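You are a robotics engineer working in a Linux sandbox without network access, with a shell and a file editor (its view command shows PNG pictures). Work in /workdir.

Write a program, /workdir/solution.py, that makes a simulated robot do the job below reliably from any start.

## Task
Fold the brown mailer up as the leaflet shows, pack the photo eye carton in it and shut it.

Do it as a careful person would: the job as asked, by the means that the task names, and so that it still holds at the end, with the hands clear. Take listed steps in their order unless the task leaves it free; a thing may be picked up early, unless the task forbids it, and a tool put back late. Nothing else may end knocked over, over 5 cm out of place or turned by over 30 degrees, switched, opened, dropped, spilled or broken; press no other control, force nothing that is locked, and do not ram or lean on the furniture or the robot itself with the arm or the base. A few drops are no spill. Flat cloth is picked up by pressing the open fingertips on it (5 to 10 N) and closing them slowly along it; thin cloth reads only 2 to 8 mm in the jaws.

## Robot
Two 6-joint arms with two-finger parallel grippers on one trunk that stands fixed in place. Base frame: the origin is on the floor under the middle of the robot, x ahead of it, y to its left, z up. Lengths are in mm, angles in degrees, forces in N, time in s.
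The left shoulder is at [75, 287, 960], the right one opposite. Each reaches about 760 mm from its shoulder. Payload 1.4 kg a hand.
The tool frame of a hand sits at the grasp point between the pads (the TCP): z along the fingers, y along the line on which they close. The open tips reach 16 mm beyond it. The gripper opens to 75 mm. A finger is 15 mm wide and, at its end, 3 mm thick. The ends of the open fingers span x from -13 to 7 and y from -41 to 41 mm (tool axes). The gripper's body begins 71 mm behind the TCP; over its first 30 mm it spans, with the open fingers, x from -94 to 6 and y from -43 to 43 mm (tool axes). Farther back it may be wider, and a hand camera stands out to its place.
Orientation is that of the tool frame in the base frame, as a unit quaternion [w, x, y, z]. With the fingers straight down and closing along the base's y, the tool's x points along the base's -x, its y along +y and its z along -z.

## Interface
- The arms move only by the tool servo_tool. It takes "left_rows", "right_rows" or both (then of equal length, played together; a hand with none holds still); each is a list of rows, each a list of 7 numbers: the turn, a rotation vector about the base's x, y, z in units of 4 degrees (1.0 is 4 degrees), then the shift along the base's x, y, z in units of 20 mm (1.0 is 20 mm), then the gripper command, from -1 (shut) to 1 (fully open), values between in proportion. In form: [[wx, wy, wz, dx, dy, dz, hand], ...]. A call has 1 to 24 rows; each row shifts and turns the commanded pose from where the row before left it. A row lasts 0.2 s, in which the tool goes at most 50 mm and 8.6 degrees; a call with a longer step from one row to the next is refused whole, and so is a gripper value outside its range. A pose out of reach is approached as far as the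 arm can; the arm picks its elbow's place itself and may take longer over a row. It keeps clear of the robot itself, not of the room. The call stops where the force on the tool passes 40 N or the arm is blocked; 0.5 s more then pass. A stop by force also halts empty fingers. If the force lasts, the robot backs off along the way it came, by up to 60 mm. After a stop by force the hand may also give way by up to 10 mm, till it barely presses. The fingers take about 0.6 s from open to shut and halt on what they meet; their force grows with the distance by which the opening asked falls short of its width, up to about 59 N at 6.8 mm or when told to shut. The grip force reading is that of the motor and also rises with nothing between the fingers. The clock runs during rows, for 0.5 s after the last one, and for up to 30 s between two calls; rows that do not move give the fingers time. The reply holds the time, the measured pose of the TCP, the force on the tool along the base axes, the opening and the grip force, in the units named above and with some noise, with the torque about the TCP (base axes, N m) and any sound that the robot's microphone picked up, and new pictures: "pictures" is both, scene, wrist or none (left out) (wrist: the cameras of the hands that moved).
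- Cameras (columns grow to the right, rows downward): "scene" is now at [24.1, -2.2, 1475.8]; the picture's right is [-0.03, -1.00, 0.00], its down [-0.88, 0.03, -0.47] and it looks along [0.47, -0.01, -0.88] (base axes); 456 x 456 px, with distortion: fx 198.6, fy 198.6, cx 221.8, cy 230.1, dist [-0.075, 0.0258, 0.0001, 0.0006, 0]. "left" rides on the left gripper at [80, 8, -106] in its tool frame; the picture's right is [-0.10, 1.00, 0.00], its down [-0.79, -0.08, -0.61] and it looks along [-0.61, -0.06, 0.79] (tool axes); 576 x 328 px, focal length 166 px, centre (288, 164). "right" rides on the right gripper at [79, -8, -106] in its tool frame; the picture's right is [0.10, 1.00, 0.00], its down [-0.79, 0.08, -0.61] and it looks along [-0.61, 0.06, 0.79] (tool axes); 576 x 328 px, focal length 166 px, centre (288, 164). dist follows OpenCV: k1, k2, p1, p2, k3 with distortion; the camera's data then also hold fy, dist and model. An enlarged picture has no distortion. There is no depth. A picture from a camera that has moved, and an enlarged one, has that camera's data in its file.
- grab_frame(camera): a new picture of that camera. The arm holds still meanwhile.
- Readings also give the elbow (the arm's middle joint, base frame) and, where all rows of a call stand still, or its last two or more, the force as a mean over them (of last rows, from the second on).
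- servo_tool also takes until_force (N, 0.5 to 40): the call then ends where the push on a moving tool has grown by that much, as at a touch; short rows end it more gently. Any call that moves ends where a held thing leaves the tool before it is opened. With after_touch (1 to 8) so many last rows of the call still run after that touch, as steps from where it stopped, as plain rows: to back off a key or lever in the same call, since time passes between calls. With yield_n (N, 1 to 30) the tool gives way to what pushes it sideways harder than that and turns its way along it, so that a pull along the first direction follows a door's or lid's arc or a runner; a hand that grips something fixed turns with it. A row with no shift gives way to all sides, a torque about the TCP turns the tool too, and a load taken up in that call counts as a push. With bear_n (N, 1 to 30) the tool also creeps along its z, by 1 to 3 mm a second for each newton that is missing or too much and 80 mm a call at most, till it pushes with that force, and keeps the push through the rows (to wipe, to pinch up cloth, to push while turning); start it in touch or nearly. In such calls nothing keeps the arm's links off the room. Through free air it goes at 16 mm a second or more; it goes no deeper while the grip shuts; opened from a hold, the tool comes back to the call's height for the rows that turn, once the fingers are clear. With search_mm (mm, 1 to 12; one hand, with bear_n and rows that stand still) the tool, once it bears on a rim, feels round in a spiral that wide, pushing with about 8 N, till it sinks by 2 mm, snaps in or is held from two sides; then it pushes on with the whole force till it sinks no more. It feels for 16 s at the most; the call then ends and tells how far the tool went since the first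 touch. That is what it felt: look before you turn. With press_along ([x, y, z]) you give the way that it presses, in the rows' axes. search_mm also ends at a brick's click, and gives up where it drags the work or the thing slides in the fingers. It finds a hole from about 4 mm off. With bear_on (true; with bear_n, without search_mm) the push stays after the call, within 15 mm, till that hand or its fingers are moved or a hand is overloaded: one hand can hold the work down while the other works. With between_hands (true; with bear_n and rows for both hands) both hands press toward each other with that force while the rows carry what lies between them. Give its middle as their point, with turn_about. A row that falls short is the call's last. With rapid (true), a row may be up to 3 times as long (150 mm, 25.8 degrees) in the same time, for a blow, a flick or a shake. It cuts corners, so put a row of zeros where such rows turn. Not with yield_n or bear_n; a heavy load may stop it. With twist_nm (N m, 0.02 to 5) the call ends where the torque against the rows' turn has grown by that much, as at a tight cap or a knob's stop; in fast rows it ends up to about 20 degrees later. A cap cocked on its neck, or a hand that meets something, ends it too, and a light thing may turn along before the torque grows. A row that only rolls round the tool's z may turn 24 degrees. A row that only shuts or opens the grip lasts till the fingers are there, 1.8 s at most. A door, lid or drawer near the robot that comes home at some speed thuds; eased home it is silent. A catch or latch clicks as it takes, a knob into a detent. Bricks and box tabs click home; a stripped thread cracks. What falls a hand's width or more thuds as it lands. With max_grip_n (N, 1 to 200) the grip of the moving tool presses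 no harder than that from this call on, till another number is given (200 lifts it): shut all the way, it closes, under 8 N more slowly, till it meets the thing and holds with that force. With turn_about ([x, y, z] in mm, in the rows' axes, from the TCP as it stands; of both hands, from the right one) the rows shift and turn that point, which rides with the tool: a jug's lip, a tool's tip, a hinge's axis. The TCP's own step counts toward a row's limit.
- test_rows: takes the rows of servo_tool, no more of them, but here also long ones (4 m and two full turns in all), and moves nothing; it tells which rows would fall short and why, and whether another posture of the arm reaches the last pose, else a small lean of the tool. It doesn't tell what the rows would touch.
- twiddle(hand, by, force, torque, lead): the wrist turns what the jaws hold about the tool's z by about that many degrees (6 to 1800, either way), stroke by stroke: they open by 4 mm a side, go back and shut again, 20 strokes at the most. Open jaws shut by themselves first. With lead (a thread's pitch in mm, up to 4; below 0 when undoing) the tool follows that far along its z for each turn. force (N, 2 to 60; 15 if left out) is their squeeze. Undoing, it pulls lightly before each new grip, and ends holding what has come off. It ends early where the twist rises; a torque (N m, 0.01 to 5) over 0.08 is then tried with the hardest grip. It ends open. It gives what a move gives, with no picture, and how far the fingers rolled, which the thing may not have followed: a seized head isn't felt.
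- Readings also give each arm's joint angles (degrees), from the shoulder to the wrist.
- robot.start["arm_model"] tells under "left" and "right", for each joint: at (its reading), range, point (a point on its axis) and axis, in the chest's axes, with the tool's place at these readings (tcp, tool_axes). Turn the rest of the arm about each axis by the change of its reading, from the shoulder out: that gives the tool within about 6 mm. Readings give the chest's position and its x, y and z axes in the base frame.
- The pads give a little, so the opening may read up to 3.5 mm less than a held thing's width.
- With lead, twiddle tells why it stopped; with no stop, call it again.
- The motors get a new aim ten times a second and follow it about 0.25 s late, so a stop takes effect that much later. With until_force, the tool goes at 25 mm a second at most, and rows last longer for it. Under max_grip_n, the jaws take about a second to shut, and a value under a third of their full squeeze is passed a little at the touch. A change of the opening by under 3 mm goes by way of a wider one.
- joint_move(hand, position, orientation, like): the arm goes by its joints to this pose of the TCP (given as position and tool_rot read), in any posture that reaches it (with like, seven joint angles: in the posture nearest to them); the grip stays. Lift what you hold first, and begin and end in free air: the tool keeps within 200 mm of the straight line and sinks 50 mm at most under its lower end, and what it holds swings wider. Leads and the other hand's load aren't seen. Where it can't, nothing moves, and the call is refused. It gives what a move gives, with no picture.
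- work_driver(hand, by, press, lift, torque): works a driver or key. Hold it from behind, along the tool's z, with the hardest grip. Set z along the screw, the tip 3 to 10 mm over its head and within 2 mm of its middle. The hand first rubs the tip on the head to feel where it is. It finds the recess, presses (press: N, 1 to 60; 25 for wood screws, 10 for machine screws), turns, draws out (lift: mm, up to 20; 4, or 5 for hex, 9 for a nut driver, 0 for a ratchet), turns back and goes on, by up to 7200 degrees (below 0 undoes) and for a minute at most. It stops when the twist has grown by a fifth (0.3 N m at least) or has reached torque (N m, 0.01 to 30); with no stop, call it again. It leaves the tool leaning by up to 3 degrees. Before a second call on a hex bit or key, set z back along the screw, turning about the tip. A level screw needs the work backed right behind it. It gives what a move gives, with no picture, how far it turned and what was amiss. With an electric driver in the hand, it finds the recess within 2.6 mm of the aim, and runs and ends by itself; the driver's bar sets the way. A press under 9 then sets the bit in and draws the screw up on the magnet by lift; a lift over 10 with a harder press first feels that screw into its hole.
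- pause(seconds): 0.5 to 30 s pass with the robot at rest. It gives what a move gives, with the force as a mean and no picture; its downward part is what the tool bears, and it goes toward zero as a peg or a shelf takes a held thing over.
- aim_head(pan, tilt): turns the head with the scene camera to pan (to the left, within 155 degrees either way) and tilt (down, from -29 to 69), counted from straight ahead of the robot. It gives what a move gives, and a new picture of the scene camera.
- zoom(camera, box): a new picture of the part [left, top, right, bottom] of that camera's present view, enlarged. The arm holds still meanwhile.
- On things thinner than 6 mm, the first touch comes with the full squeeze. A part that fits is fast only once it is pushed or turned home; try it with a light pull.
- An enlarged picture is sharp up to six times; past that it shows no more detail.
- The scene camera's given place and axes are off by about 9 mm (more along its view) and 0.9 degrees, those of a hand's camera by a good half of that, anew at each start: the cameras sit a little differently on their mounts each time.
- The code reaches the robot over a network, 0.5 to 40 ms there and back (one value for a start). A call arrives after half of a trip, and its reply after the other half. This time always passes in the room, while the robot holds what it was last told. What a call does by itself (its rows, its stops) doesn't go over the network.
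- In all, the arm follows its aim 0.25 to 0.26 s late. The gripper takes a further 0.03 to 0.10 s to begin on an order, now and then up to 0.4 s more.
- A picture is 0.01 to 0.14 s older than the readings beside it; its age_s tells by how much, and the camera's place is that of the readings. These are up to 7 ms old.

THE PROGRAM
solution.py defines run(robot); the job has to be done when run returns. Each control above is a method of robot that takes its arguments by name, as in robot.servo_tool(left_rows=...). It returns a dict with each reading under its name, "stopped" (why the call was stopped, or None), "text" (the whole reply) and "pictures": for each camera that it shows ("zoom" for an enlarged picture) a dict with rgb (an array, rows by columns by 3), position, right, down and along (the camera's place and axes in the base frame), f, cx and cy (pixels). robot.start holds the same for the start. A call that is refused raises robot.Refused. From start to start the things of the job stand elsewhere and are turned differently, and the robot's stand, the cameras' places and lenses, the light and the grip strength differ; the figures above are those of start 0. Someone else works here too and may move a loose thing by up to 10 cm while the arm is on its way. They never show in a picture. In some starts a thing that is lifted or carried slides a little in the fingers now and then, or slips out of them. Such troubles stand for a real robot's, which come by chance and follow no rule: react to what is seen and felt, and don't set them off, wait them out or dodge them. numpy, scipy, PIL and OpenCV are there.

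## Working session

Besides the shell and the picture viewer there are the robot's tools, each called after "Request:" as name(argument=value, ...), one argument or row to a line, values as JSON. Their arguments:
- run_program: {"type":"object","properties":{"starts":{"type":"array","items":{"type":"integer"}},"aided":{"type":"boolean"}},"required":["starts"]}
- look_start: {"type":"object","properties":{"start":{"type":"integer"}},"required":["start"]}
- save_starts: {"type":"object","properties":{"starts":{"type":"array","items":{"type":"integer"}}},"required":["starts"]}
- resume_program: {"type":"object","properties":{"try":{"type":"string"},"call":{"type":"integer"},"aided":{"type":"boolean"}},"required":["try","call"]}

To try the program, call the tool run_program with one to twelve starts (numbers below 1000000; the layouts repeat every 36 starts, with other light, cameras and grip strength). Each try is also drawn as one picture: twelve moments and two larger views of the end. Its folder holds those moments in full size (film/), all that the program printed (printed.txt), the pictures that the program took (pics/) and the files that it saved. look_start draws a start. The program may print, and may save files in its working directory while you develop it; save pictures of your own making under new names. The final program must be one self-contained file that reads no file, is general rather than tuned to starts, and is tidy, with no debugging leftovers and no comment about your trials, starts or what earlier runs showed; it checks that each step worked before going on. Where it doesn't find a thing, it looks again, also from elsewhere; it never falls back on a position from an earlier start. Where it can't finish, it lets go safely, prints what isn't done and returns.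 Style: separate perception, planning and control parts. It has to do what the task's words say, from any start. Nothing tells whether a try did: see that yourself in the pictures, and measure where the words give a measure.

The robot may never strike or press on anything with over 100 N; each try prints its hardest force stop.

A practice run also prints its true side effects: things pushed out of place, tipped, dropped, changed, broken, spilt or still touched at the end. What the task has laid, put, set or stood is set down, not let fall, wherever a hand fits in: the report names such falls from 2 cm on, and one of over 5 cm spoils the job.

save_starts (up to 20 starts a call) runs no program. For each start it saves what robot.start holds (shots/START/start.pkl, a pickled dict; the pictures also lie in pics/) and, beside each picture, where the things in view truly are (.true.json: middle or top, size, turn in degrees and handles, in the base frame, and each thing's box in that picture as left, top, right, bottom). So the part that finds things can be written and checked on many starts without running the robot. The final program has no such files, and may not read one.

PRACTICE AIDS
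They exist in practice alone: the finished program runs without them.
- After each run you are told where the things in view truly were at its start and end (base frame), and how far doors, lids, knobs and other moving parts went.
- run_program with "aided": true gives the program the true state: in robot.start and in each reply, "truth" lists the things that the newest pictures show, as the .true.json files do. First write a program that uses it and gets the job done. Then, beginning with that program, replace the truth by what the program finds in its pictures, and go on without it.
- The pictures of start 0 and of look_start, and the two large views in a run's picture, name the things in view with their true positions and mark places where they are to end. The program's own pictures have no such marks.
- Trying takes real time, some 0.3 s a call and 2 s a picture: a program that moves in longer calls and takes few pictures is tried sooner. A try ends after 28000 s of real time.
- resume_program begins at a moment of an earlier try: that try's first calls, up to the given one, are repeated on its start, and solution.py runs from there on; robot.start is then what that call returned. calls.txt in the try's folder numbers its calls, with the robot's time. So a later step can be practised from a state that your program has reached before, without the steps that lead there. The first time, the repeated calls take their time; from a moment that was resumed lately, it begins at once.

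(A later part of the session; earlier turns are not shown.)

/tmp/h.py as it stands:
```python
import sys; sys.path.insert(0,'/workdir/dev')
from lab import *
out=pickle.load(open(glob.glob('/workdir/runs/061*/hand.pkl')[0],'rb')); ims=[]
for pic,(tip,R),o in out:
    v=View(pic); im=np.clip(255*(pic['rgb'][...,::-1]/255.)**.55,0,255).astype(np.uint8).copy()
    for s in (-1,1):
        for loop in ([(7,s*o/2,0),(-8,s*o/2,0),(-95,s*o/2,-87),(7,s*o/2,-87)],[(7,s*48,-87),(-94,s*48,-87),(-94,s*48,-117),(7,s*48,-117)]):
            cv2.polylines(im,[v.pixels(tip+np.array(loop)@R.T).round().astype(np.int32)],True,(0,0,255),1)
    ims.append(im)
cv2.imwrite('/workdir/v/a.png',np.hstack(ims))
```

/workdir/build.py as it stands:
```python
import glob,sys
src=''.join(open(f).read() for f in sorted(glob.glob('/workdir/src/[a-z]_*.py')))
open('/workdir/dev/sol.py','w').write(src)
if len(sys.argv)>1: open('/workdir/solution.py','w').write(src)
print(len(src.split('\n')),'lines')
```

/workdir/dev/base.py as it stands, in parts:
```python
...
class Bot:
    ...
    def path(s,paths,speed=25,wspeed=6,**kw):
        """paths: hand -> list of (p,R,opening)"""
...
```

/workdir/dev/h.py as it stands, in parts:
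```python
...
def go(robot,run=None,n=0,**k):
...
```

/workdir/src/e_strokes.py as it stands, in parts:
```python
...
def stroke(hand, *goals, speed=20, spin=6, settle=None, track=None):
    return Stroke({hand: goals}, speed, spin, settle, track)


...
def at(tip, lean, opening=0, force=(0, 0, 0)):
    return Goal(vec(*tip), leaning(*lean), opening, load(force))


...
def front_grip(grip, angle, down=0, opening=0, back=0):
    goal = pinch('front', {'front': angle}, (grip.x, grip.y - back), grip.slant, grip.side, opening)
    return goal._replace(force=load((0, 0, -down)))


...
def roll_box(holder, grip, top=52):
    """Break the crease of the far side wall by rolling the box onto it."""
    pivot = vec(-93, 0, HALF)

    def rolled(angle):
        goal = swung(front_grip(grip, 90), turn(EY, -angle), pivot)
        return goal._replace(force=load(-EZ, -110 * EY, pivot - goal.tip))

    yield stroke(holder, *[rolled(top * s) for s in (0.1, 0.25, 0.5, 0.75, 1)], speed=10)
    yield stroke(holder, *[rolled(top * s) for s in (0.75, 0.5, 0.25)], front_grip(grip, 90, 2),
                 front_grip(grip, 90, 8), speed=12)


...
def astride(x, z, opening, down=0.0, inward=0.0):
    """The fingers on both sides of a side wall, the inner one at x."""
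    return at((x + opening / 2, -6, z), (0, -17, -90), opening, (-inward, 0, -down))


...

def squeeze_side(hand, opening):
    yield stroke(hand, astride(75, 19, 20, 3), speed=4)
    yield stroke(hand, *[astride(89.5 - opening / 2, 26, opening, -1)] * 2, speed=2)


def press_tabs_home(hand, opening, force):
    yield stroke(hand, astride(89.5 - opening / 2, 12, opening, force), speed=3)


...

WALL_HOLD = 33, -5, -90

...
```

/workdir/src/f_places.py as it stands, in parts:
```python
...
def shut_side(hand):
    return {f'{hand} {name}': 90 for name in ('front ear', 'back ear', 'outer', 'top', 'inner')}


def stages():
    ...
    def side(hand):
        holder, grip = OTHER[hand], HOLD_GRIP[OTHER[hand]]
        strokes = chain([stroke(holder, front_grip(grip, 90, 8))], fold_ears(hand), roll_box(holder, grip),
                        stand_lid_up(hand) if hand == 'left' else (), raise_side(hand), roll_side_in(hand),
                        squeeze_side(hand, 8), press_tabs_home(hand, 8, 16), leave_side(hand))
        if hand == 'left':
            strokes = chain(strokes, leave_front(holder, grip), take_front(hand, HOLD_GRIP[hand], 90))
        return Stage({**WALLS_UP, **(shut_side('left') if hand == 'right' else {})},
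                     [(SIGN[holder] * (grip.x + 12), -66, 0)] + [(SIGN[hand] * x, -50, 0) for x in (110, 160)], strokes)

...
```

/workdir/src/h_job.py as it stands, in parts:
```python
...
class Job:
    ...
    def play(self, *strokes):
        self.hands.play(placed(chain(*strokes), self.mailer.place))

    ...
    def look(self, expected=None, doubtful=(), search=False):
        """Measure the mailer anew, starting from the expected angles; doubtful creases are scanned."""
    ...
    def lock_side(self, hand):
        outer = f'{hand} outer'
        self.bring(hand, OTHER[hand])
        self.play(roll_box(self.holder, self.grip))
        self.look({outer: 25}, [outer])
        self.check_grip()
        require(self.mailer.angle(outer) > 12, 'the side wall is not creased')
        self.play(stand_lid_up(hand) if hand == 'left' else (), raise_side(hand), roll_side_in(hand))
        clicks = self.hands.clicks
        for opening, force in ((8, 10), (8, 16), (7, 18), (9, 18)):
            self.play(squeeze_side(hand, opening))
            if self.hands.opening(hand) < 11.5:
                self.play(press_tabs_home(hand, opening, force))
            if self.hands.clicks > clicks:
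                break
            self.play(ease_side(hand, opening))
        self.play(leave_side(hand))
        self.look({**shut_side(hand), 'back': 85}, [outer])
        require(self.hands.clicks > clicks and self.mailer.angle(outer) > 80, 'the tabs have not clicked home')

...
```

Request:
resume_program(
  try="runs/095_start14",
  call=50,
  aided=true,
)

```text
start 14: the program ran to its end; ended at 374 s after 175 calls; force stops 1, the hardest at 40 N; side effects: none; picture: runs/096_start14/film.png
truly, at the start (base frame, mm): brown mailer middle [382.0, 86.0, 731.0], turned -81.0 degrees; photo eye carton middle [549.0, -175.0, 743.0], turned 117.0 degrees; brown mailer inside top [386.0, 86.0, 733.0], turned -81.0 degrees; brown mailer left front ear middle [283.0, 185.0, 731.0], turned to -0.0 degrees (shut 90.0, open 0.0); brown mailer front wall middle [301.0, 72.0, 731.0], turned to 0.0 degrees (shut 90.0, open 0.0); brown mailer left outer wall middle [363.0, 204.0, 731.0], turned to -0.0 degrees (shut 90.0, open 0.0); brown mailer left wall top middle [358.0, 233.0, 731.0], turned to 0.0 degrees (shut 90.0, open 0.0); brown mailer left inner wall middle [353.0, 262.0, 731.0], turned to 0.0 degrees (shut 90.0, open 0.0); brown mailer left back ear middle [444.0, 212.0, 731.0], turned to 0.0 degrees (shut 90.0, open 0.0); brown mailer back wall middle [465.0, 99.0, 731.0], turned to -0.0 degrees (shut 90.0, open 0.0); brown mailer right front ear middle [321.0, -41.0, 731.0], turned to -0.0 degrees (shut 90.0, open 0.0); brown mailer right outer wall middle [402.0, -33.0, 731.0], turned to -0.0 degrees (shut 90.0, open 0.0); brown mailer left lid wing middle [529.0, 212.0, 731.0], turned to 0.0 degrees (shut 90.0, open 0.0);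 brown mailer right wall top middle [407.0, -62.0, 731.0], turned to 0.0 degrees (shut 90.0, open 0.0); brown mailer right back ear middle [482.0, -14.0, 731.0], turned to 0.0 degrees (shut 90.0, open 0.0); brown mailer lid middle [545.0, 112.0, 731.0], turned to -0.0 degrees (shut 90.0, open 0.0)
truly, at the end (base frame, mm): brown mailer middle [382.0, -42.0, 731.0], turned -72.0 degrees; photo eye carton middle [557.0, -186.0, 743.0], turned 119.0 degrees; brown mailer inside top [385.0, -41.0, 733.0], turned -72.0 degrees; brown mailer right front ear middle [363.0, -169.0, 757.0], turned to -3.6 degrees (shut 90.0, open 0.0); brown mailer right inner wall middle [438.0, -212.0, 732.0], turned to -0.0 degrees (shut 90.0, open 0.0); brown mailer right wall top middle [429.0, -184.0, 732.0], turned to 0.2 degrees (shut 90.0, open 0.0); brown mailer right outer wall middle [419.0, -156.0, 732.0], turned to 0.4 degrees (shut 90.0, open 0.0); leaflet middle [595.0, 368.0, 863.0], turned -39.0 degrees; brown mailer right lid wing middle [477.0, -117.0, 840.0], turned to 1.1 degrees (shut 90.0, open 0.0); brown mailer right back ear middle [478.0, -130.0, 756.0], turned to -11.9 degrees (shut 90.0, open 0.0); brown mailer front wall middle [328.0, -60.0, 758.0], turned to 90.5 degrees (shut 90.0, open 0.0)
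truly, parts that move: brown mailer left front ear turns from 90 (shut) to 0 (open) degrees: -0 at the start, -15.8 to 154.6 on the way, 89.5 at the end; brown mailer front wall turns from 90 (shut) to 0 (open) degrees: 0 at the start, 0 to 142.4 on the way, 90.5 at the end; brown mailer left outer wall turns from 90 (shut) to 0 (open) degrees: -0 at the start, -0 to 90.5 on the way, 89.6 at the end; brown mailer left wall top turns from 90 (shut) to 0 (open) degrees: 0 at the start, 0 to 94 on the way, 76.5 at the end; brown mailer left inner wall turns from 90 (shut) to 0 (open) degrees: 0 at the start, 0 to 111.3 on the way, 102.5 at the end; brown mailer left back ear turns from 90 (shut) to 0 (open) degrees: 0 at the start, -24.6 to 149.2 on the way, 89.5 at the end; brown mailer back wall turns from 90 (shut) to 0 (open) degrees: -0 at the start, -0.1 to 148.4 on the way, 84.6 at the end; brown mailer right front ear turns from 90 (shut) to 0 (open) degrees: -0 at the start, -15.8 to -0 on the way, -3.6 at the end
```

```bash
cd /workdir && cat $(ls -d runs/*|tail -1)/log.txt
```

```text
== #50 crease_walls t44
#51 look pinch_front 0.99 err[-0.1  0.4]-0.0 mv[-0. -0.]0 
#53 look slide_to_edge 0.95 err[-0.5 -0. ]-0.3 mv[ 1. -0.]0 
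#60 look slide_to_edge 0.98 err[-0.9 -0.8]-0.2 mv[-8.  5.]-3 
#72 look calibrate 0.96 err[-1.  -0.6]-0.2 mv[1. 1.]0 
#84 look calibrate 0.96 err[-0.9 -0.6]-0.2 mv[1. 1.]0 
#98 look pinch_front 0.77 err[-1.7  1.8]-0.9 mv[-3. 13.]4 F60/51
#102 look bring 0.81 err[-1.8  2.1]-0.5 mv[ 5. -3.]2 
#113 look crease_walls 0.74 err[-1.3  0.5]-0.3 mv[4. 4.]1 F71/67 B32/31
== #113 raise_back t196
#130 look raise_back 0.69 err[-0.1  0.6]-0.4 mv[ 1. -0.]1 F92/91 B85/85 LB-14/-12 RB-15/-12
== #130 raise_front t259
#158 look raise_front 0.73 err[-0.9 -0.1]-0.6 mv[0. 0.]1 F75/? LF-20/-4 RF-20/-4
== #158 tuck_ears_l t320
#159 look pinch_front 0.73 err[-0.9  0. ]-0.6 mv[1. 0.]1 LF-20/-4 RF-20/-4
#168 look pinch_front 0.76 err[-1.   0.5]-0.4 mv[1. 4.]0 F90/88 LF-20/-4 RF-20/-4
#171 look bring 0.73 err[-1.2 -0.3]-0.2 mv[ 2. -2.]1 LF-20/-4 RF-20/-4
#187 look tuck_ears 0.50 0.50 err[-1.1 -0.3]-0.2 mv[2. 2.]-1 B83/72 LF80/79 LB75/? RF-20/-4
== #187 lock_side_l t393
#191 look lock_side 0.39 0.42 err[-1.1  0.1]-0.6 mv[ 4. -2.]-1 B83/72 Lo20/? RF-20/-4
   #221 ! stopped in row 5 (left hand): the force on the tool passed its limit at 40 N (the readings
Trouble in the step "lock the side wall on the left": the arm was stopped: stopped in row 5 (left hand): the force on the tool passed its limit at 40 N (the readings are from after the stop); the commanded pose is now the measured one.
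GAVE UP lock the side wall on the left Lo=90 Lt=76 Li=102 Ri=-0 LF=90 LB=90 Ro=0 Rt=0 F=90 B=85 lid=-1 Lw=-0 RF=-4 RB=-12 flap=-0 Rw=1
calls 225 real 498s cpu 11s sim 374s
```

```bash
cd /workdir && sed -n '1,3p;186,226p' runs/096*/calls.txt | cut -c1-150; grep -n "def latch" -A40 dev/job.py | head -80
```

```text
1 2.6 s servo_tool
2 2.6 s zoom
3 2.9 s zoom
186 305.8 s zoom
187 306.2 s zoom
188 310.8 s servo_tool
189 313.9 s servo_tool
190 313.9 s zoom
191 314.2 s zoom
192 317.3 s servo_tool
193 319.6 s servo_tool
194 321.3 s servo_tool
195 322.4 s servo_tool
196 325.0 s servo_tool
197 325.7 s servo_tool
198 326.4 s servo_tool
199 328.3 s servo_tool
200 331.3 s servo_tool
201 333.2 s servo_tool
202 334.9 s servo_tool
203 336.5 s servo_tool
204 337.6 s servo_tool
205 338.7 s servo_tool
206 340.4 s servo_tool
207 341.1 s servo_tool
208 342.4 s servo_tool
209 343.3 s servo_tool
210 345.0 s servo_tool
211 346.6 s servo_tool
212 347.9 s servo_tool
213 349.1 s servo_tool
214 350.0 s servo_tool
215 351.8 s servo_tool
216 353.3 s servo_tool
217 354.7 s servo_tool
218 355.9 s servo_tool
219 356.9 s servo_tool
220 359.1 s servo_tool
221 360.8 s servo_tool
222 363.9 s servo_tool
223 367.8 s servo_tool
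224 370.7 s servo_tool
225 374.4 s servo_tool
128:def latch(L,h):
129-    H=L.H; S=Side(L.M,h); O,T,I=(f'{h} {n}' for n in ('outer','top','inner'))
130-    def C(X,z,o,F=0): return S.at((X+o/2,-6,z),(0,-17,-90),o,(0,0,-F))
131-    H.move(h,C(68,29,28,2),speed=4)
132-    for o,F in ((8,10),(8,16),(7,18),(9,18)):
133-        H.move(h,C(75,19,20,3),speed=4); L.st(h,'deep','z')
134-        for _ in range(3):
135-            if H.move(h,C(89.5-o/2,26,o,-1),Goal(),speed=2) is not False: break
136-        L.st(h,f'light {0 if L.dry else H.reply[h+"_grasp_force"]}','z'); ok=L.dry
137-        if H.opening(h)<11.5: H.move(h,C(89.5-o/2,12,o,F),speed=3); ok=L.dry or 'click' in H.reply['text']; L.st(h,'slid','z')
138-        H.move(h,C(89.5-o/2,22,o))
139-        if ok: break
140-        H.move(h,C(75,26,20))
141-    H.move(h,C(72,20,35)); H.move(h,C(72,90,35)); L.st(h,'away','z',move=True); L.expect({O:90,T:90,I:90}); return ok
142-def let_go(L,h):
143-    H=L.H; L.expect(skip=('front',)); H.move(h,front_grip(L,90,h=h),front_grip(L,90,0,24,h=h)); H.move(h,front_grip(L,90,0,24,45,h=h)); g=H.goal[h]; H.move(h,shift(L,g,110*SIGN[h],15,35),speed=25); L.st(h,'let go'); L.expect()
144-def regrip(L,h):
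145-    if L.dry: return
146-    rot,sh=frame(L.M,{'front':L.angles['front']},'front'); p=(L.H.tip(h)-sh)@rot; L.data[h]=(p[0]*SIGN[h],p[1],*L.data[h][2:])
147-def pack(L,c,yaw):
148-    H=L.H; h='right'; arm=H.arms[h]; M=L.M; best=None
149-    for flip in (0,180):
150-      u=vec(cos(yaw+flip),sin(yaw+flip),0); v=np.cross(EZ,u)
151-      for a in range(-15,46,6):
152-        for b in (0,-6,6,-12,12):
153-          R=axes(-unit(EZ+u*np.tan(np.radians(a))+v*np.tan(np.radians(b))),u)
154-          for end in (0,180):
155-            T=turn(EZ,M.yaw+end-yaw-flip); g0=Goal(vec(c[0],c[1],736),R,0,NO_FORCE); g1=Goal(M.world((8,-8,9.5)),T@R,0,NO_FORCE)
156-            m=min(arm_balls(arm,g._replace(tip=g.tip+EZ*dz))[2] for g in (g0,g1) for dz in (0,75))
157-            sc=min(m,20)-abs(b)*.4-abs(a)*.03-(80 if (g1.rot[:,0]@M.rot[:,0])<0 else 0)
158-            if best is None or sc>best[0]: best=sc,g0,g1,(flip,a,b,end,m)
159-    _,g0,g1,info=best; print(info); up=lambda g,dz,o: g._replace(tip=g.tip+EZ*dz,opening=o)
160-    H.move(h,shift(L,up(g1,110,75),215,-10,0),up(g0,110,75),up(g0,40,75),speed=25,spin=8); H.settle(h,2); H.move(h,up(g0,0,75),speed=8); H.move(h,up(g0,0,44),Goal()); L.st(h,'carton')
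161-    H.move(h,up(g0,75,44),shift(L,up(g1,75,44),215,-10,0),up(g1,75,44),up(g1,20,44),speed=15); H.settle(h,2); H.move(h,up(g1,0,44)._replace(force=W((0,0,-4))),speed=4); L.st(h,'down')
162-    H.move(h,up(g1,1,62)); H.move(h,up(g1,80,62),shift(L,up(g1,110,62),150,-30,0),speed=15); L.st(h,'packed','z')
163-def lid_angles(L): return {k:L.angles.get(k,0) for k in ('back','lid')}
164-def crease(L,h,name,top=80,ln=45,along=None,squeeze=False,r=27):
165-    """pinch, turn, then straddle and squeeze; name is 'wing' or 'flap'"""
166-    H=L.H; S=Side(L.M,h); A=lid_angles(L); n='flap' if name=='flap' else 'right wing'; real=n if name=='flap' else f'{h} wing'; L.expect(skip=(real,))
167-    pn=PANELS[n]; out=vec(*pn.outward); ang=-ln if name=='flap' else 90-ln; along=along or (45 if name=='flap' else 178)
168-    spot=lambda r: pn.hinge+out*r+np.abs(out[::-1])*along
```

View /workdir/runs/096_start14/film.png

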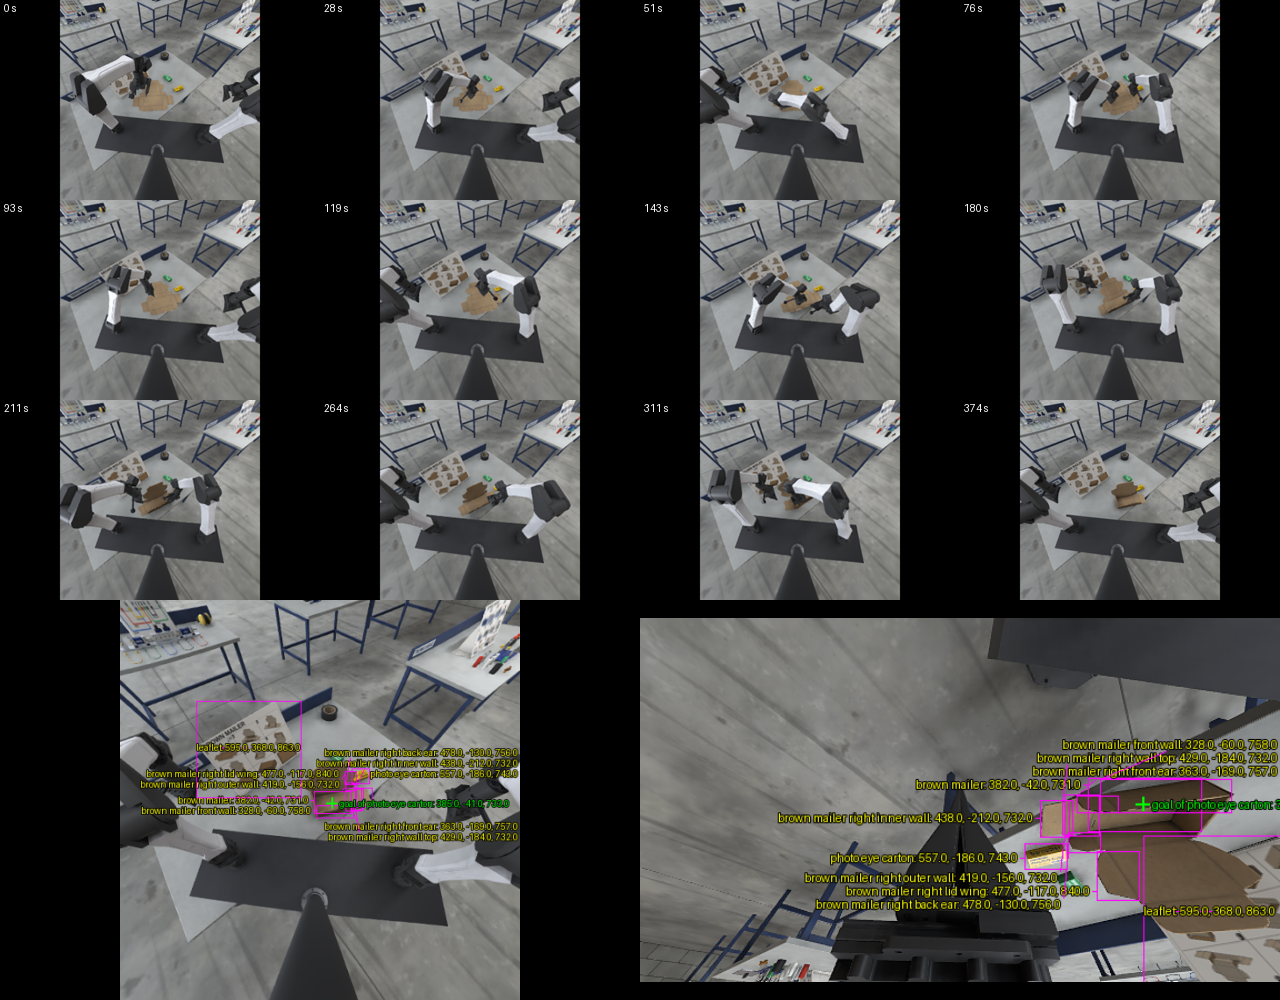

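```bash
cd /workdir && grep -l "click" runs/*/log.txt | tail -8; f=$(grep -l click runs/*/log.txt | tail -1); grep -B12 -A6 click $f | cut -c1-230 | tail -50
```

```text
runs/076_start14/log.txt
runs/078_start14/log.txt
runs/083_start14/log.txt
== saved 302
#304 flat r [75.3 -7.1 56.3] e [-0.7 -1.1 -3.7] 0d o44 gap34 F [ 4. -3.  4.] Lo=90 Lt=84 Li=95 Ro=90 Rt=84 Ri=10 B=84 Lw=88 LF=90 RF=90 LB=89 RB=90 F=90 | dM [ 0.5 -0.1] 0.1 t0
#306 45 r [77.2 -6.4 41.8] e [-1.8 -0.4  4.8] 0d o34 gap35 F [0. 0. 5.] Lo=90 Lt=84 Li=95 Ro=90 Rt=92 Ri=29 B=84 Lw=88 LF=90 RF=90 LB=89 RB=92 F=90 | dM [ 0.5 -0.1] 0.1 t0
== saved 306
#309 deep r [84.3 -4.7 26.6] e [-0.7  1.3  7.6] 1d o20 gap44 F [-1. -0. 10.] Lo=90 Lt=84 Li=95 Ro=90 Rt=98 Ri=60 B=86 Lw=88 LF=90 RF=90 LB=89 RB=90 F=90 | dM [ 0.5 -0.1] 0.1 t0
#311 light 16.7 r [88.1 -4.3 28.9] e [-1.4  1.7  2.9] 1d o11 gap49 F [-1.  1.  1.] Lo=90 Lt=84 Li=95 Ro=90 Rt=69 Ri=107 B=86 Lw=88 LF=90 RF=90 LB=89 RB=90 F=90 | dM [0.3 0.3] 0.3 t0
#313 slid r [89.  -5.3 25.9] e [-0.5  0.7 13.9] 0d o10 gap49 F [ 2. -1. 19.] Lo=90 Lt=84 Li=95 Ro=90 Rt=69 Ri=109 B=86 Lw=88 LF=90 RF=90 LB=89 RB=90 F=90 | dM [0.3 0.3] 0.3 t0
#317 deep r [85.6 -5.2 13.6] e [ 0.6  0.8 -5.4] 0d o20 gap49 F [-1.  0.  4.] Lo=90 Lt=84 Li=95 Ro=89 Rt=79 Ri=89 B=86 Lw=88 LF=90 RF=89 LB=89 RB=89 F=90 | dM [0.3 0.3] 0.3 t0
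#319 light 18.3 r [92.1 -7.8 13.9] e [  2.6  -1.8 -12.1] 1d o9 gap53 F [-3.  2. -5.] Lo=90 Lt=84 Li=95 Ro=90 Rt=70 Ri=110 B=86 Lw=88 LF=90 RF=90 LB=89 RB=90 F=90 | dM [ 2.1 -0.6] -0.4 t0
#321 slid r [92.9 -8.8 10.4] e [ 3.4 -2.8 -1.6] 1d o9 gap54 F [-1.  0. 19.] Lo=90 Lt=84 Li=95 Ro=90 Rt=71 Ri=109 B=86 Lw=88 LF=90 RF=90 LB=89 RB=90 F=90 | dM [ 2.1 -0.8] -0.4 t0
#325 deep r [ 90.4 -11.   11.7] e [ 5.4 -5.  -7.3] 2d o20 gap50 F [-1.  1.  1.] Lo=90 Lt=84 Li=95 Ro=90 Rt=70 Ri=109 B=86 Lw=88 LF=90 RF=90 LB=89 RB=90 F=90 | dM [ 2.5 -1. ] -0.7 t0
#327 light 12.4 r [ 91.9 -10.5  15.9] e [  2.4  -4.5 -10.1] 1d o9 gap51 F [-4.  2. -0.] Lo=90 Lt=84 Li=95 Ro=90 Rt=68 Ri=112 B=86 Lw=88 LF=90 RF=90 LB=89 RB=90 F=91 | dM [ 2.5 -0.8] -0.5 t0
   #328 ! None heard: click, click
#329 slid r [ 91.2 -12.4   8.9] e [ 1.7 -6.4 -3.1] 1d o10 gap53 F [-0.  0. 18.] Lo=90 Lt=84 Li=95 Ro=90 Rt=80 Ri=100 B=86 Lw=88 LF=90 RF=90 LB=89 RB=90 F=90 | dM [ 2.3 -0.8] -0.4 t0
#333 away r [84.6 -4.3 87.5] e [-1.7 -0.4 -2.5] 0d o35 gap54 F [ 0. -0. -3.] Lo=90 Lt=84 Li=95 Ro=90 Rt=80 Ri=99 B=86 Lw=88 LF=90 RF=90 LB=89 RB=90 F=90 | dM [0. 0.] 0.0 t0
== saved 333
#336 let go l [-162.7  -36.   100.5] e [-1.6  5.5 -3. ] 1d o24 gap144 F [ 1. -4.  0.] 
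   IK! 1 [300.9 179.7   6. ] [ 3.4 88.7 13.6 88.1 78.6 54.8] -21.0
(0, 15, 0, 0, np.float64(20.841423938707052))
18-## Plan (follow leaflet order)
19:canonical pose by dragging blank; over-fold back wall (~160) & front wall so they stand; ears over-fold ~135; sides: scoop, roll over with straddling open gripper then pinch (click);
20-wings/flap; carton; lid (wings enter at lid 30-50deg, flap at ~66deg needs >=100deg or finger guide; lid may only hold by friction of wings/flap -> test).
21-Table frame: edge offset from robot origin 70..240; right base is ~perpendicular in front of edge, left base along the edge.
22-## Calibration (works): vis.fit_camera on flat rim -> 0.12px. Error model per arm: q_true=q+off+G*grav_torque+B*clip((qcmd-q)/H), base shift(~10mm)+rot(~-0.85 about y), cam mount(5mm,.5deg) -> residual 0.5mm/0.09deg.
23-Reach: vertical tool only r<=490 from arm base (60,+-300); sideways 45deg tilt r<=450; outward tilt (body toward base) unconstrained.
--
52-058/059: side roll works up to the ears (F2 must stay against outer wall; F1 arc r~32), but with B=70 inner wall jams on the ear (no self-erection). rest~0.53*peak.
53:SEQ: R pinch front; back wall; L left ears; lift, L pre-folds left side; L pinches front; R right ears; R presses BOTH right ears with open tips (o~29, closing along Y); L closes left (click); L lifts; R right side; carton; wings; lid.
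54-## ctx7
55-BREAKTHROUGH (062): pressing wall with 28N at r=44 -> 161deg (ears reverse-fold to -78, rest -38) -> wall rests 87. No need to hold walls.
56-## ctx8
57-071: both walls stand (B85,F83): R re-pinches before L releases back; front: pinch to 100, L holds (55,16) 28N, finger push. state ('071',157) L holding floor.
--
```

```bash
cd /workdir && python3 - <<'E'
p='src/e_strokes.py'; s=open(p).read()
a=s.index("def squeeze_side"); b=s.index("WALL_HOLD =")
s=s[:a]+'''def squeeze_side(hand, height):
    """Pinch the double wall while rising a little, so that its tabs ride over the floor to their slots."""
    yield stroke(hand, astride(75, height, 20, 3), speed=4)
    yield stroke(hand, *[astride(85.5, height + 7, 8, -1)] * 2, speed=2)


def rub_side_down(hand, height):
    yield stroke(hand, astride(85.5, height - 7, 8, 10), speed=3)
    yield stroke(hand, *[astride(95 - opening, height - 4, opening, 3) for opening in (12, 16, 20)])


def leave_side(hand):
    yield stroke(hand, astride(72, 20, 35))
    yield stroke(hand, astride(72, 75, 35))


def press_side_top(hand, force=14):
    yield stroke(hand, astride(88, 68, 0), astride(88, 68, 0), settle=1)
    yield stroke(hand, astride(88, 57, 0), speed=4)
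    yield stroke(hand, astride(88, 56, 0, force))
    yield stroke(hand, astride(88, 57, 0), astride(88, 75, 0), speed=8)


def quit_side(hand):
    yield stroke(hand, astride(80, 90, 20), at((200, -10, 125), (20, -10, -85), 20))


'''+s[b:]
open(p,'w').write(s)
p='src/f_places.py'; s=open(p).read()
s=s.replace("squeeze_side(hand, 8), press_tabs_home(hand, 8, 16), leave_side(hand))","squeeze_side(hand, 12), rub_side_down(hand, 12), press_side_top(hand), quit_side(hand))")
open(p,'w').write(s)
p='src/h_job.py'; s=open(p).read()
a=s.index("        for opening, force in ((8, 10)"); b=s.index("        self.look({**shut_side(hand), 'back': 85}")
s=s[:a]+'''        for height in (19, 12):
            if self.hands.clicks == clicks:
                self.play(squeeze_side(hand, height), rub_side_down(hand, height))
        self.play(leave_side(hand), press_side_top(hand), quit_side(hand))
'''+s[b:]
open(p,'w').write(s)
E
python3 build.py
cat > solution.py <<'E'
import sys; sys.path.insert(0,'/workdir/dev')
from h import *
def run(robot):
    go(robot,'096',187,tries=1,peek=('lock_side_l',),only=('Lo','Lt','Li','B','LF','LB'),stop='pack')
E
```

```text
2095 lines
```

Request:
resume_program(
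  try="runs/096_start14",
  call=187,
  aided=true,
)

```text
start 14: the program ran to its end; ended at 373 s after 68 calls; force stops 0; side effects: none; picture: runs/097_start14/film.png
truly, at the start (base frame, mm): brown mailer middle [382.0, 86.0, 731.0], turned -81.0 degrees; photo eye carton middle [549.0, -175.0, 743.0], turned 117.0 degrees; brown mailer inside top [386.0, 86.0, 733.0], turned -81.0 degrees; brown mailer left front ear middle [283.0, 185.0, 731.0], turned to -0.0 degrees (shut 90.0, open 0.0); brown mailer front wall middle [301.0, 72.0, 731.0], turned to 0.0 degrees (shut 90.0, open 0.0); brown mailer left outer wall middle [363.0, 204.0, 731.0], turned to -0.0 degrees (shut 90.0, open 0.0); brown mailer left wall top middle [358.0, 233.0, 731.0], turned to 0.0 degrees (shut 90.0, open 0.0); brown mailer left inner wall middle [353.0, 262.0, 731.0], turned to 0.0 degrees (shut 90.0, open 0.0); brown mailer left back ear middle [444.0, 212.0, 731.0], turned to 0.0 degrees (shut 90.0, open 0.0); brown mailer back wall middle [465.0, 99.0, 731.0], turned to -0.0 degrees (shut 90.0, open 0.0); brown mailer right front ear middle [321.0, -41.0, 731.0], turned to -0.0 degrees (shut 90.0, open 0.0); brown mailer right outer wall middle [402.0, -33.0, 731.0], turned to -0.0 degrees (shut 90.0, open 0.0); brown mailer left lid wing middle [529.0, 212.0, 731.0], turned to 0.0 degrees (shut 90.0, open 0.0); brown mailer right wall top middle [407.0, -62.0, 731.0], turned to 0.0 degrees (shut 90.0, open 0.0); brown mailer right back ear middle [482.0, -14.0, 731.0], turned to 0.0 degrees (shut 90.0, open 0.0); brown mailer lid middle [545.0, 112.0, 731.0], turned to -0.0 degrees (shut 90.0, open 0.0)
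truly, at the end (base frame, mm): brown mailer middle [384.0, -39.0, 731.0], turned -69.0 degrees; photo eye carton middle [557.0, -186.0, 743.0], turned 119.0 degrees; brown mailer inside top [388.0, -38.0, 733.0], turned -69.0 degrees; brown mailer right front ear middle [367.0, -169.0, 756.0], turned to -3.6 degrees (shut 90.0, open 0.0); brown mailer right inner wall middle [449.0, -206.0, 732.0], turned to -0.0 degrees (shut 90.0, open 0.0); brown mailer right wall top middle [438.0, -179.0, 732.0], turned to 0.2 degrees (shut 90.0, open 0.0); leaflet middle [595.0, 368.0, 863.0], turned -39.0 degrees; brown mailer right outer wall middle [427.0, -151.0, 732.0], turned to 0.4 degrees (shut 90.0, open 0.0); brown mailer right lid wing middle [489.0, -107.0, 839.0], turned to 1.1 degrees (shut 90.0, open 0.0); brown mailer front wall middle [327.0, -61.0, 757.0], turned to 80.2 degrees (shut 90.0, open 0.0); brown mailer left wall top middle [337.0, 83.0, 773.0], turned to 36.6 degrees (shut 90.0, open 0.0); brown mailer right back ear middle [486.0, -122.0, 756.0], turned to -11.9 degrees (shut 90.0, open 0.0)
truly, parts that move: brown mailer left front ear turns from 90 (shut) to 0 (open) degrees: -0 at the start, -15.8 to 154.6 on the way, 78.9 at the end; brown mailer front wall turns from 90 (shut) to 0 (open) degrees: 0 at the start, 0 to 142.4 on the way, 80.2 at the end; brown mailer left outer wall turns from 90 (shut) to 0 (open) degrees: -0 at the start, -0 to 90.5 on the way, 45.2 at the end; brown mailer left wall top turns from 90 (shut) to 0 (open) degrees: 0 at the start, 0 to 69.5 on the way, 36.6 at the end; brown mailer left inner wall turns from 90 (shut) to 0 (open) degrees: 0 at the start, 0 to 115.8 on the way, 66.6 at the end; brown mailer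 left back ear turns from 90 (shut) to 0 (open) degrees: 0 at the start, -24.6 to 149.2 on the way, 77.3 at the end; brown mailer back wall turns from 90 (shut) to 0 (open) degrees: -0 at the start, -0.1 to 148.4 on the way, 80.9 at the end; brown mailer right front ear turns from 90 (shut) to 0 (open) degrees: -0 at the start, -15.8 to -0 on the way, -3.6 at the end
```

```bash
cd /workdir && cat $(ls -d runs/*|tail -1)/log.txt
```

```text
== #187 lock_side_l t312
 #188 r [-18.5 -55.6 138.6] e [-3.1  0.9 -1.4] 1d o2 B=72 LF=86 dM[-47.7   2.3]0
 #190 r [ 65.4 -59.   26.1] e [ 1.5 -2.5  0.5] 2d o2 B=72 LF=83 dM[ 3.7 -2. ]-1
#193 look lock_side 0.43 0.46 err[-1.6 -0.4]-0.2 mv[ 4. -2.]-1 B83/72 Lo21/? RF-20/-4
 #194 l [108.1 147.1 111.1] e [ 0.1 -2.9 -0.9] 1d o0 B=72 LF=83 LB=75 dM[1.3 0.1]1
 #196 l [109.4  56.4 111.3] e [ 1.4  6.4 -0.7] 1d o0 Lo=12 B=90 LB=74 dM[ 1.1 -0.2]1
 #198 l [110.6  85.8 108.9] e [ 2.6  0.8 -3.1] 0d o0 B=85 LB=74 dM[ 1.2 -0.2]1
 #200 l [165.3  85.7 102.9] e [ 0.3  0.7 -2.1] 1d o0 Lo=14 B=85 LB=74 dM[ 1.1 -0.2]1
 #204 l [218.3   8.8  15.3] e [0.3 0.8 0.3] 0d o0 
 #205 l [182.4   8.1  38.8] e [ 2.4  0.1 -1.2] 1d o0 Lo=24 Lt=6 Li=5 B=85 LF=82 LB=74 dM[1.  0.4]0
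 #207 l [98.3 -1.  95.9] e [ 0.3 -1.   0.4] 1d o0 Lo=85 Lt=5 Li=4 LF=89 LB=88 dM[1.1 0.1]1
 #209 l [71.1 -5.7 73.9] e [10.2 -1.7  2.4] 2d o0 Lo=90 Lt=45 Li=11 B=78 LF=90 LB=93 dM[1.1 0. ]1
 #211 l [77.1 -6.  60.7] e [1.1 0.  0.7] 0d o43 Lo=90 Lt=69 Li=19 B=79 LF=90 LB=97 dM[1.1 0. ]1
 #213 l [78.2 -5.2 40.6] e [-0.8  0.8  3.6] 0d o34 Lo=90 Lt=70 Li=57 B=80 LF=90 LB=96 dM[1.1 0. ]1
 #215 l [80.7 -5.4 33.4] e [-1.3  0.6  4.4] 0d o28 Lo=90 Lt=69 Li=74 B=81 LF=90 LB=94 dM[1.1 0. ]1
   #217 ! stopped in row 3 (left hand): the held thing left the tool; the commanded pose is now the 
 #218 l [84.9 -6.2 22.3] e [-0.1 -0.2  3.3] 0d o20 Lo=90 Lt=67 Li=98 B=81 LF=90 LB=91 dM[1.1 0. ]1
 #220 l [91.3 -6.3 21.4] e [ 1.8 -0.3 -4.6] 1d o9 Lo=90 Lt=67 Li=113 B=82 LF=90 LB=90 dM[-0.3  0.2]1
 #222 l [91.2 -7.8 16.3] e [ 1.7 -1.8  4.3] 1d o9 Lo=90 Lt=67 Li=113 B=82 LF=90 LB=90 dM[-0.5  0.3]1
 #224 l [86.8 -9.7  8.5] e [ 1.8 -3.7 -6.5] 1d o20 Lo=89 Lt=62 Li=106 B=83 LF=90 LB=89 dM[-0.6 -0.1]1
 #226 l [87.3 -8.6  8.8] e [ 2.3 -2.6 -3.2] 1d o20 Lo=89 Lt=62 Li=106 B=83 LF=90 LB=89 dM[-0.6 -0.1]1
 #228 l [93.8 -7.6 13.5] e [ 4.3 -1.6 -5.5] 2d o9 Lo=90 Lt=64 Li=116 B=83 LF=90 LB=90 dM[-2.8  0.8]1
 #230 l [94.7 -8.6  7.2] e [ 5.2 -2.6  2.2] 1d o9 Lo=90 Lt=64 Li=116 B=83 LF=90 LB=90 dM[-2.9  0.5]1
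 #232 l [89.9 -9.1  6. ] e [ 4.9 -3.1 -2. ] 1d o20 Lo=89 Lt=62 Li=106 B=83 LF=90 LB=89 dM[-2.9  0.5]1
 #234 l [83.2 -8.6 18.4] e [-6.3 -2.6 -1.6] 1d o36 Lo=87 Lt=50 Li=98 B=82 LF=89 LB=89 dM[-3.5  0.6]1
 #236 l [84.1 -7.6 79.1] e [-5.4 -1.6  4.1] 1d o35 Lo=52 Lt=37 Li=67 B=82 LF=87 LB=80 dM[-3.8  0.5]1
 #242 l [90.1 -7.3 67.5] e [ 2.1 -1.3 -0.5] 1d o0 
 #243 l [89.3 -7.2 62.3] e [ 1.3 -1.2  5.3] 1d o0 Lo=44 Lt=41 Li=78 B=82 LF=86 LB=78 dM[-3.8  0.3]1
 #245 l [89.1 -9.  60.3] e [ 1.1 -3.   4.3] 1d o0 Lo=45 Lt=40 Li=80 B=82 LF=86 LB=78 dM[-3.8  0.5]1
 #247 l [88.7 -6.5 77.1] e [ 0.7 -0.5  2.1] 1d o0 Lo=45 Lt=37 Li=67 B=82 LF=86 LB=78 dM[-3.8  0.5]1
 #249 l [203.5  -9.2 124.5] e [ 3.5  0.8 -0.5] 2d o20 Lo=45 Lt=37 Li=67 B=82 LB=78 dM[-3.8  0.5]1
#251 look lock_side 0.57 err[-0.6 -0.1]-0.3 mv[-4.  1.]1 B82/82 LF90/? LB90/78 Lo43/45 Lt90/37 Li90/67 RF-20/-4
Trouble in the step "lock the side wall on the left": the tabs have not clicked home.
GAVE UP lock the side wall on the left Lo=45 Lt=37 Li=67 Ri=-0 LF=79 LB=77 Ro=0 Rt=0 F=80 B=81 lid=0 Lw=1 RF=-4 RB=-12 flap=-0 Rw=1
calls 255 real 461s cpu 3s sim 373s
```

```bash
cd /workdir && ls runs/097*/pics | head -40 | tr '\n' ' '; cat tools/mont.py | head -20; cat runs/097*/pics/$(ls runs/097*/pics | grep json | sed -n 1p) | head -c 600
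```

```text
224_zoom.json 224_zoom.png 227_zoom.json 227_zoom.png 229_zoom.json 229_zoom.png 230_zoom.json 230_zoom.png 231_zoom.json 231_zoom.png 233_zoom.json 233_zoom.png 235_zoom.json 235_zoom.png 237_zoom.json 237_zoom.png 239_zoom.json 239_zoom.png 245_zoom.json 245_zoom.png 247_zoom.json 247_zoom.png 249_zoom.json 249_zoom.png 251_zoom.json 251_zoom.png 253_zoom.json 253_zoom.png 255_zoom.json 255_zoom.png 258_zoom.json 258_zoom.png 260_zoom.json 260_zoom.png 262_zoom.json 262_zoom.png 264_zoom.json 264_zoom.png 266_zoom.json 266_zoom.png import sys,cv2,numpy as np
def mont(files,out,cols,scale=1.0,labels=None):
    ims=[cv2.imread(f) if isinstance(f,str) else f for f in files]
    ims=[cv2.resize(i,None,fx=scale,fy=scale,interpolation=cv2.INTER_CUBIC if scale>1 else cv2.INTER_AREA) for i in ims]
    h=max(i.shape[0] for i in ims);w=max(i.shape[1] for i in ims)
    rows=(len(ims)+cols-1)//cols
    M=np.zeros((rows*h,cols*w,3),np.uint8)
    for k,i in enumerate(ims):
        i=i.copy()
        l=labels[k] if labels else (files[k][-28:] if isinstance(files[k],str) else str(k))
        cv2.putText(i,l,(3,12),0,0.4,(0,255,255),1)
        M[k//cols*h:k//cols*h+i.shape[0],k%cols*w:k%cols*w+i.shape[1]]=i
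    cv2.imwrite(out,M)
if __name__=='__main__':
    mont(sys.argv[4:],sys.argv[1],int(sys.argv[2]),float(sys.argv[3]))
{"position": [21.2, 7.1, 1473.7], "right": [0.105, -0.9945, 0.0], "down": [-0.8924, -0.0942, -0.4412], "along": [0.4388, 0.0463, -0.8974], "f": 514.8, "cx": 177.9, "cy": 264.8, "age_s": 0.052}
```

```bash
cd /workdir && cd runs/097*/pics && ls *.png | tr '\n' ' '; python3 ../../../tools/mont.py /workdir/v/a.png 3 0.9 $(ls *.png | sed -n '11,16p')
```

```text
224_zoom.png 227_zoom.png 229_zoom.png 230_zoom.png 231_zoom.png 233_zoom.png 235_zoom.png 237_zoom.png 239_zoom.png 245_zoom.png 247_zoom.png 249_zoom.png 251_zoom.png 253_zoom.png 255_zoom.png 258_zoom.png 260_zoom.png 262_zoom.png 264_zoom.png 266_zoom.png 269_zoom.png 271_zoom.png 273_zoom.png 275_zoom.png 277_zoom.png 284_zoom.png 286_zoom.png 288_zoom.png 290_zoom.png 291_zoom.png 
```

View /workdir/v/a.png

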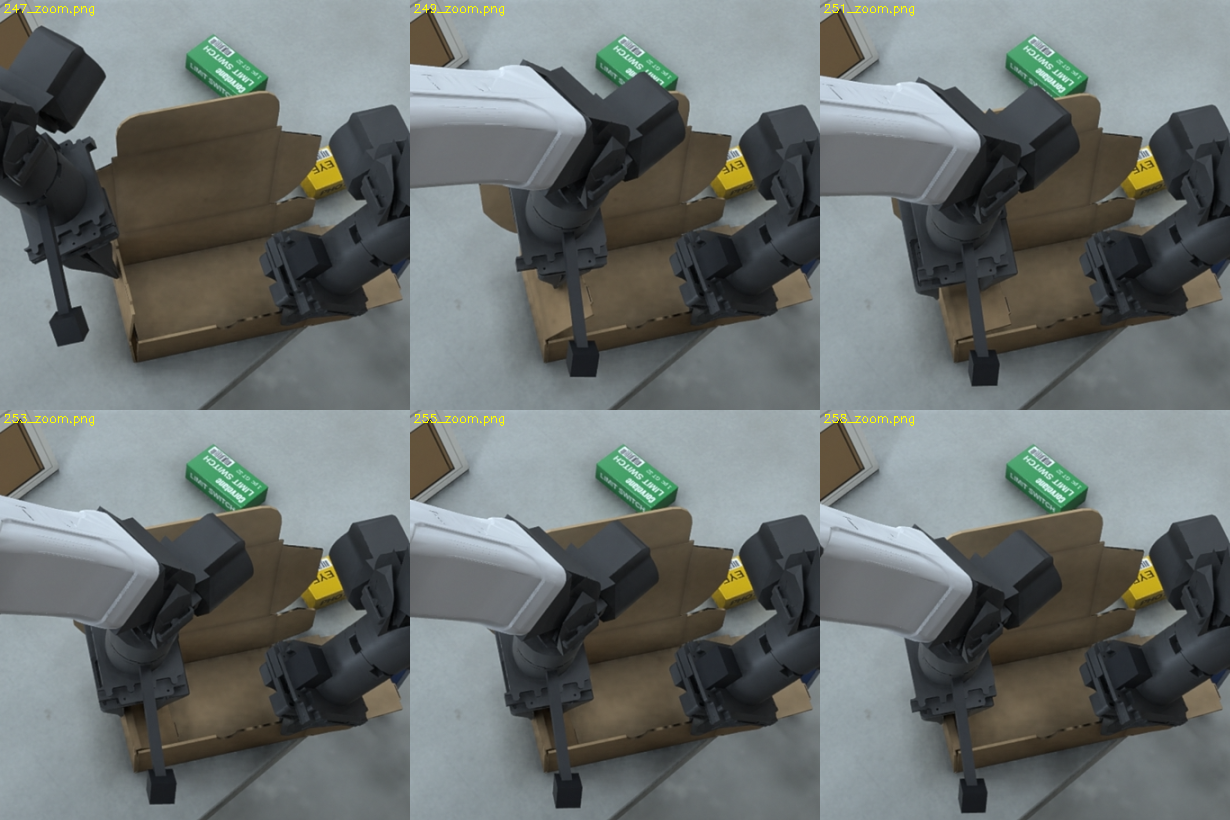

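```bash
cd /workdir && python3 - <<'E'
p='src/e_strokes.py'; s=open(p).read()
s=s.replace("""                 front_grip(grip, 90, 8), speed=12)""","""                 front_grip(grip, 86, 8), speed=12)""")
open(p,'w').write(s)
E
python3 build.py
cat > solution.py <<'E'
import sys; sys.path.insert(0,'/workdir/dev')
from h import *
def run(robot):
    go(robot,'096',187,tries=1,peek=('lock_side_l',),only=('Lo','Lt','Li','B','F','LF','LB'),stop='pack')
E
```

```text
2095 lines
```

Request:
resume_program(
  try="runs/096_start14",
  call=187,
  aided=true,
)

```text
start 14: the program ran to its end; ended at 373 s after 67 calls; force stops 0; side effects: none; picture: runs/098_start14/film.png
truly, at the start (base frame, mm): brown mailer middle [382.0, 86.0, 731.0], turned -81.0 degrees; photo eye carton middle [549.0, -175.0, 743.0], turned 117.0 degrees; brown mailer inside top [386.0, 86.0, 733.0], turned -81.0 degrees; brown mailer left front ear middle [283.0, 185.0, 731.0], turned to -0.0 degrees (shut 90.0, open 0.0); brown mailer front wall middle [301.0, 72.0, 731.0], turned to 0.0 degrees (shut 90.0, open 0.0); brown mailer left outer wall middle [363.0, 204.0, 731.0], turned to -0.0 degrees (shut 90.0, open 0.0); brown mailer left wall top middle [358.0, 233.0, 731.0], turned to 0.0 degrees (shut 90.0, open 0.0); brown mailer left inner wall middle [353.0, 262.0, 731.0], turned to 0.0 degrees (shut 90.0, open 0.0); brown mailer left back ear middle [444.0, 212.0, 731.0], turned to 0.0 degrees (shut 90.0, open 0.0); brown mailer back wall middle [465.0, 99.0, 731.0], turned to -0.0 degrees (shut 90.0, open 0.0); brown mailer right front ear middle [321.0, -41.0, 731.0], turned to -0.0 degrees (shut 90.0, open 0.0); brown mailer right outer wall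 middle [402.0, -33.0, 731.0], turned to -0.0 degrees (shut 90.0, open 0.0); brown mailer left lid wing middle [529.0, 212.0, 731.0], turned to 0.0 degrees (shut 90.0, open 0.0); brown mailer right wall top middle [407.0, -62.0, 731.0], turned to 0.0 degrees (shut 90.0, open 0.0); brown mailer right back ear middle [482.0, -14.0, 731.0], turned to 0.0 degrees (shut 90.0, open 0.0); brown mailer lid middle [545.0, 112.0, 731.0], turned to -0.0 degrees (shut 90.0, open 0.0)
truly, at the end (base frame, mm): brown mailer middle [382.0, -41.0, 731.0], turned -71.0 degrees; photo eye carton middle [557.0, -186.0, 743.0], turned 119.0 degrees; brown mailer inside top [385.0, -40.0, 733.0], turned -71.0 degrees; brown mailer right front ear middle [360.0, -170.0, 756.0], turned to -3.6 degrees (shut 90.0, open 0.0); brown mailer right inner wall middle [440.0, -211.0, 732.0], turned to -0.0 degrees (shut 90.0, open 0.0); brown mailer right wall top middle [430.0, -183.0, 732.0], turned to 0.2 degrees (shut 90.0, open 0.0); leaflet middle [595.0, 368.0, 863.0], turned -39.0 degrees; brown mailer right outer wall middle [421.0, -155.0, 732.0], turned to 0.5 degrees (shut 90.0, open 0.0); brown mailer right lid wing middle [484.0, -113.0, 839.0], turned to 1.1 degrees (shut 90.0, open 0.0); brown mailer front wall middle [324.0, -61.0, 757.0], turned to 80.2 degrees (shut 90.0, open 0.0); brown mailer right back ear middle [481.0, -128.0, 756.0], turned to -11.9 degrees (shut 90.0, open 0.0)
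truly, parts that move: brown mailer left front ear turns from 90 (shut) to 0 (open) degrees: -0 at the start, -0 to 90.1 on the way, 78.9 at the end; brown mailer front wall turns from 90 (shut) to 0 (open) degrees: 0 at the start, 0 to 90 on the way, 80.2 at the end; brown mailer left outer wall turns from 90 (shut) to 0 (open) degrees: -0 at the start, -0 to 90.5 on the way, 51.1 at the end; brown mailer left wall top turns from 90 (shut) to 0 (open) degrees: 0 at the start, 0 to 70.6 on the way, 37.2 at the end; brown mailer left inner wall turns from 90 (shut) to 0 (open) degrees: 0 at the start, 0 to 114.8 on the way, 66.3 at the end; brown mailer left back ear turns from 90 (shut) to 0 (open) degrees: 0 at the start, 0 to 96.5 on the way, 79.2 at the end; brown mailer back wall turns from 90 (shut) to 0 (open) degrees: -0 at the start, -0 to 85.4 on the way, 80.7 at the end; brown mailer right front ear turns from 90 (shut) to 0 (open) degrees: -0 at the start, -3.7 to -0 on the way, -3.6 at the end
```

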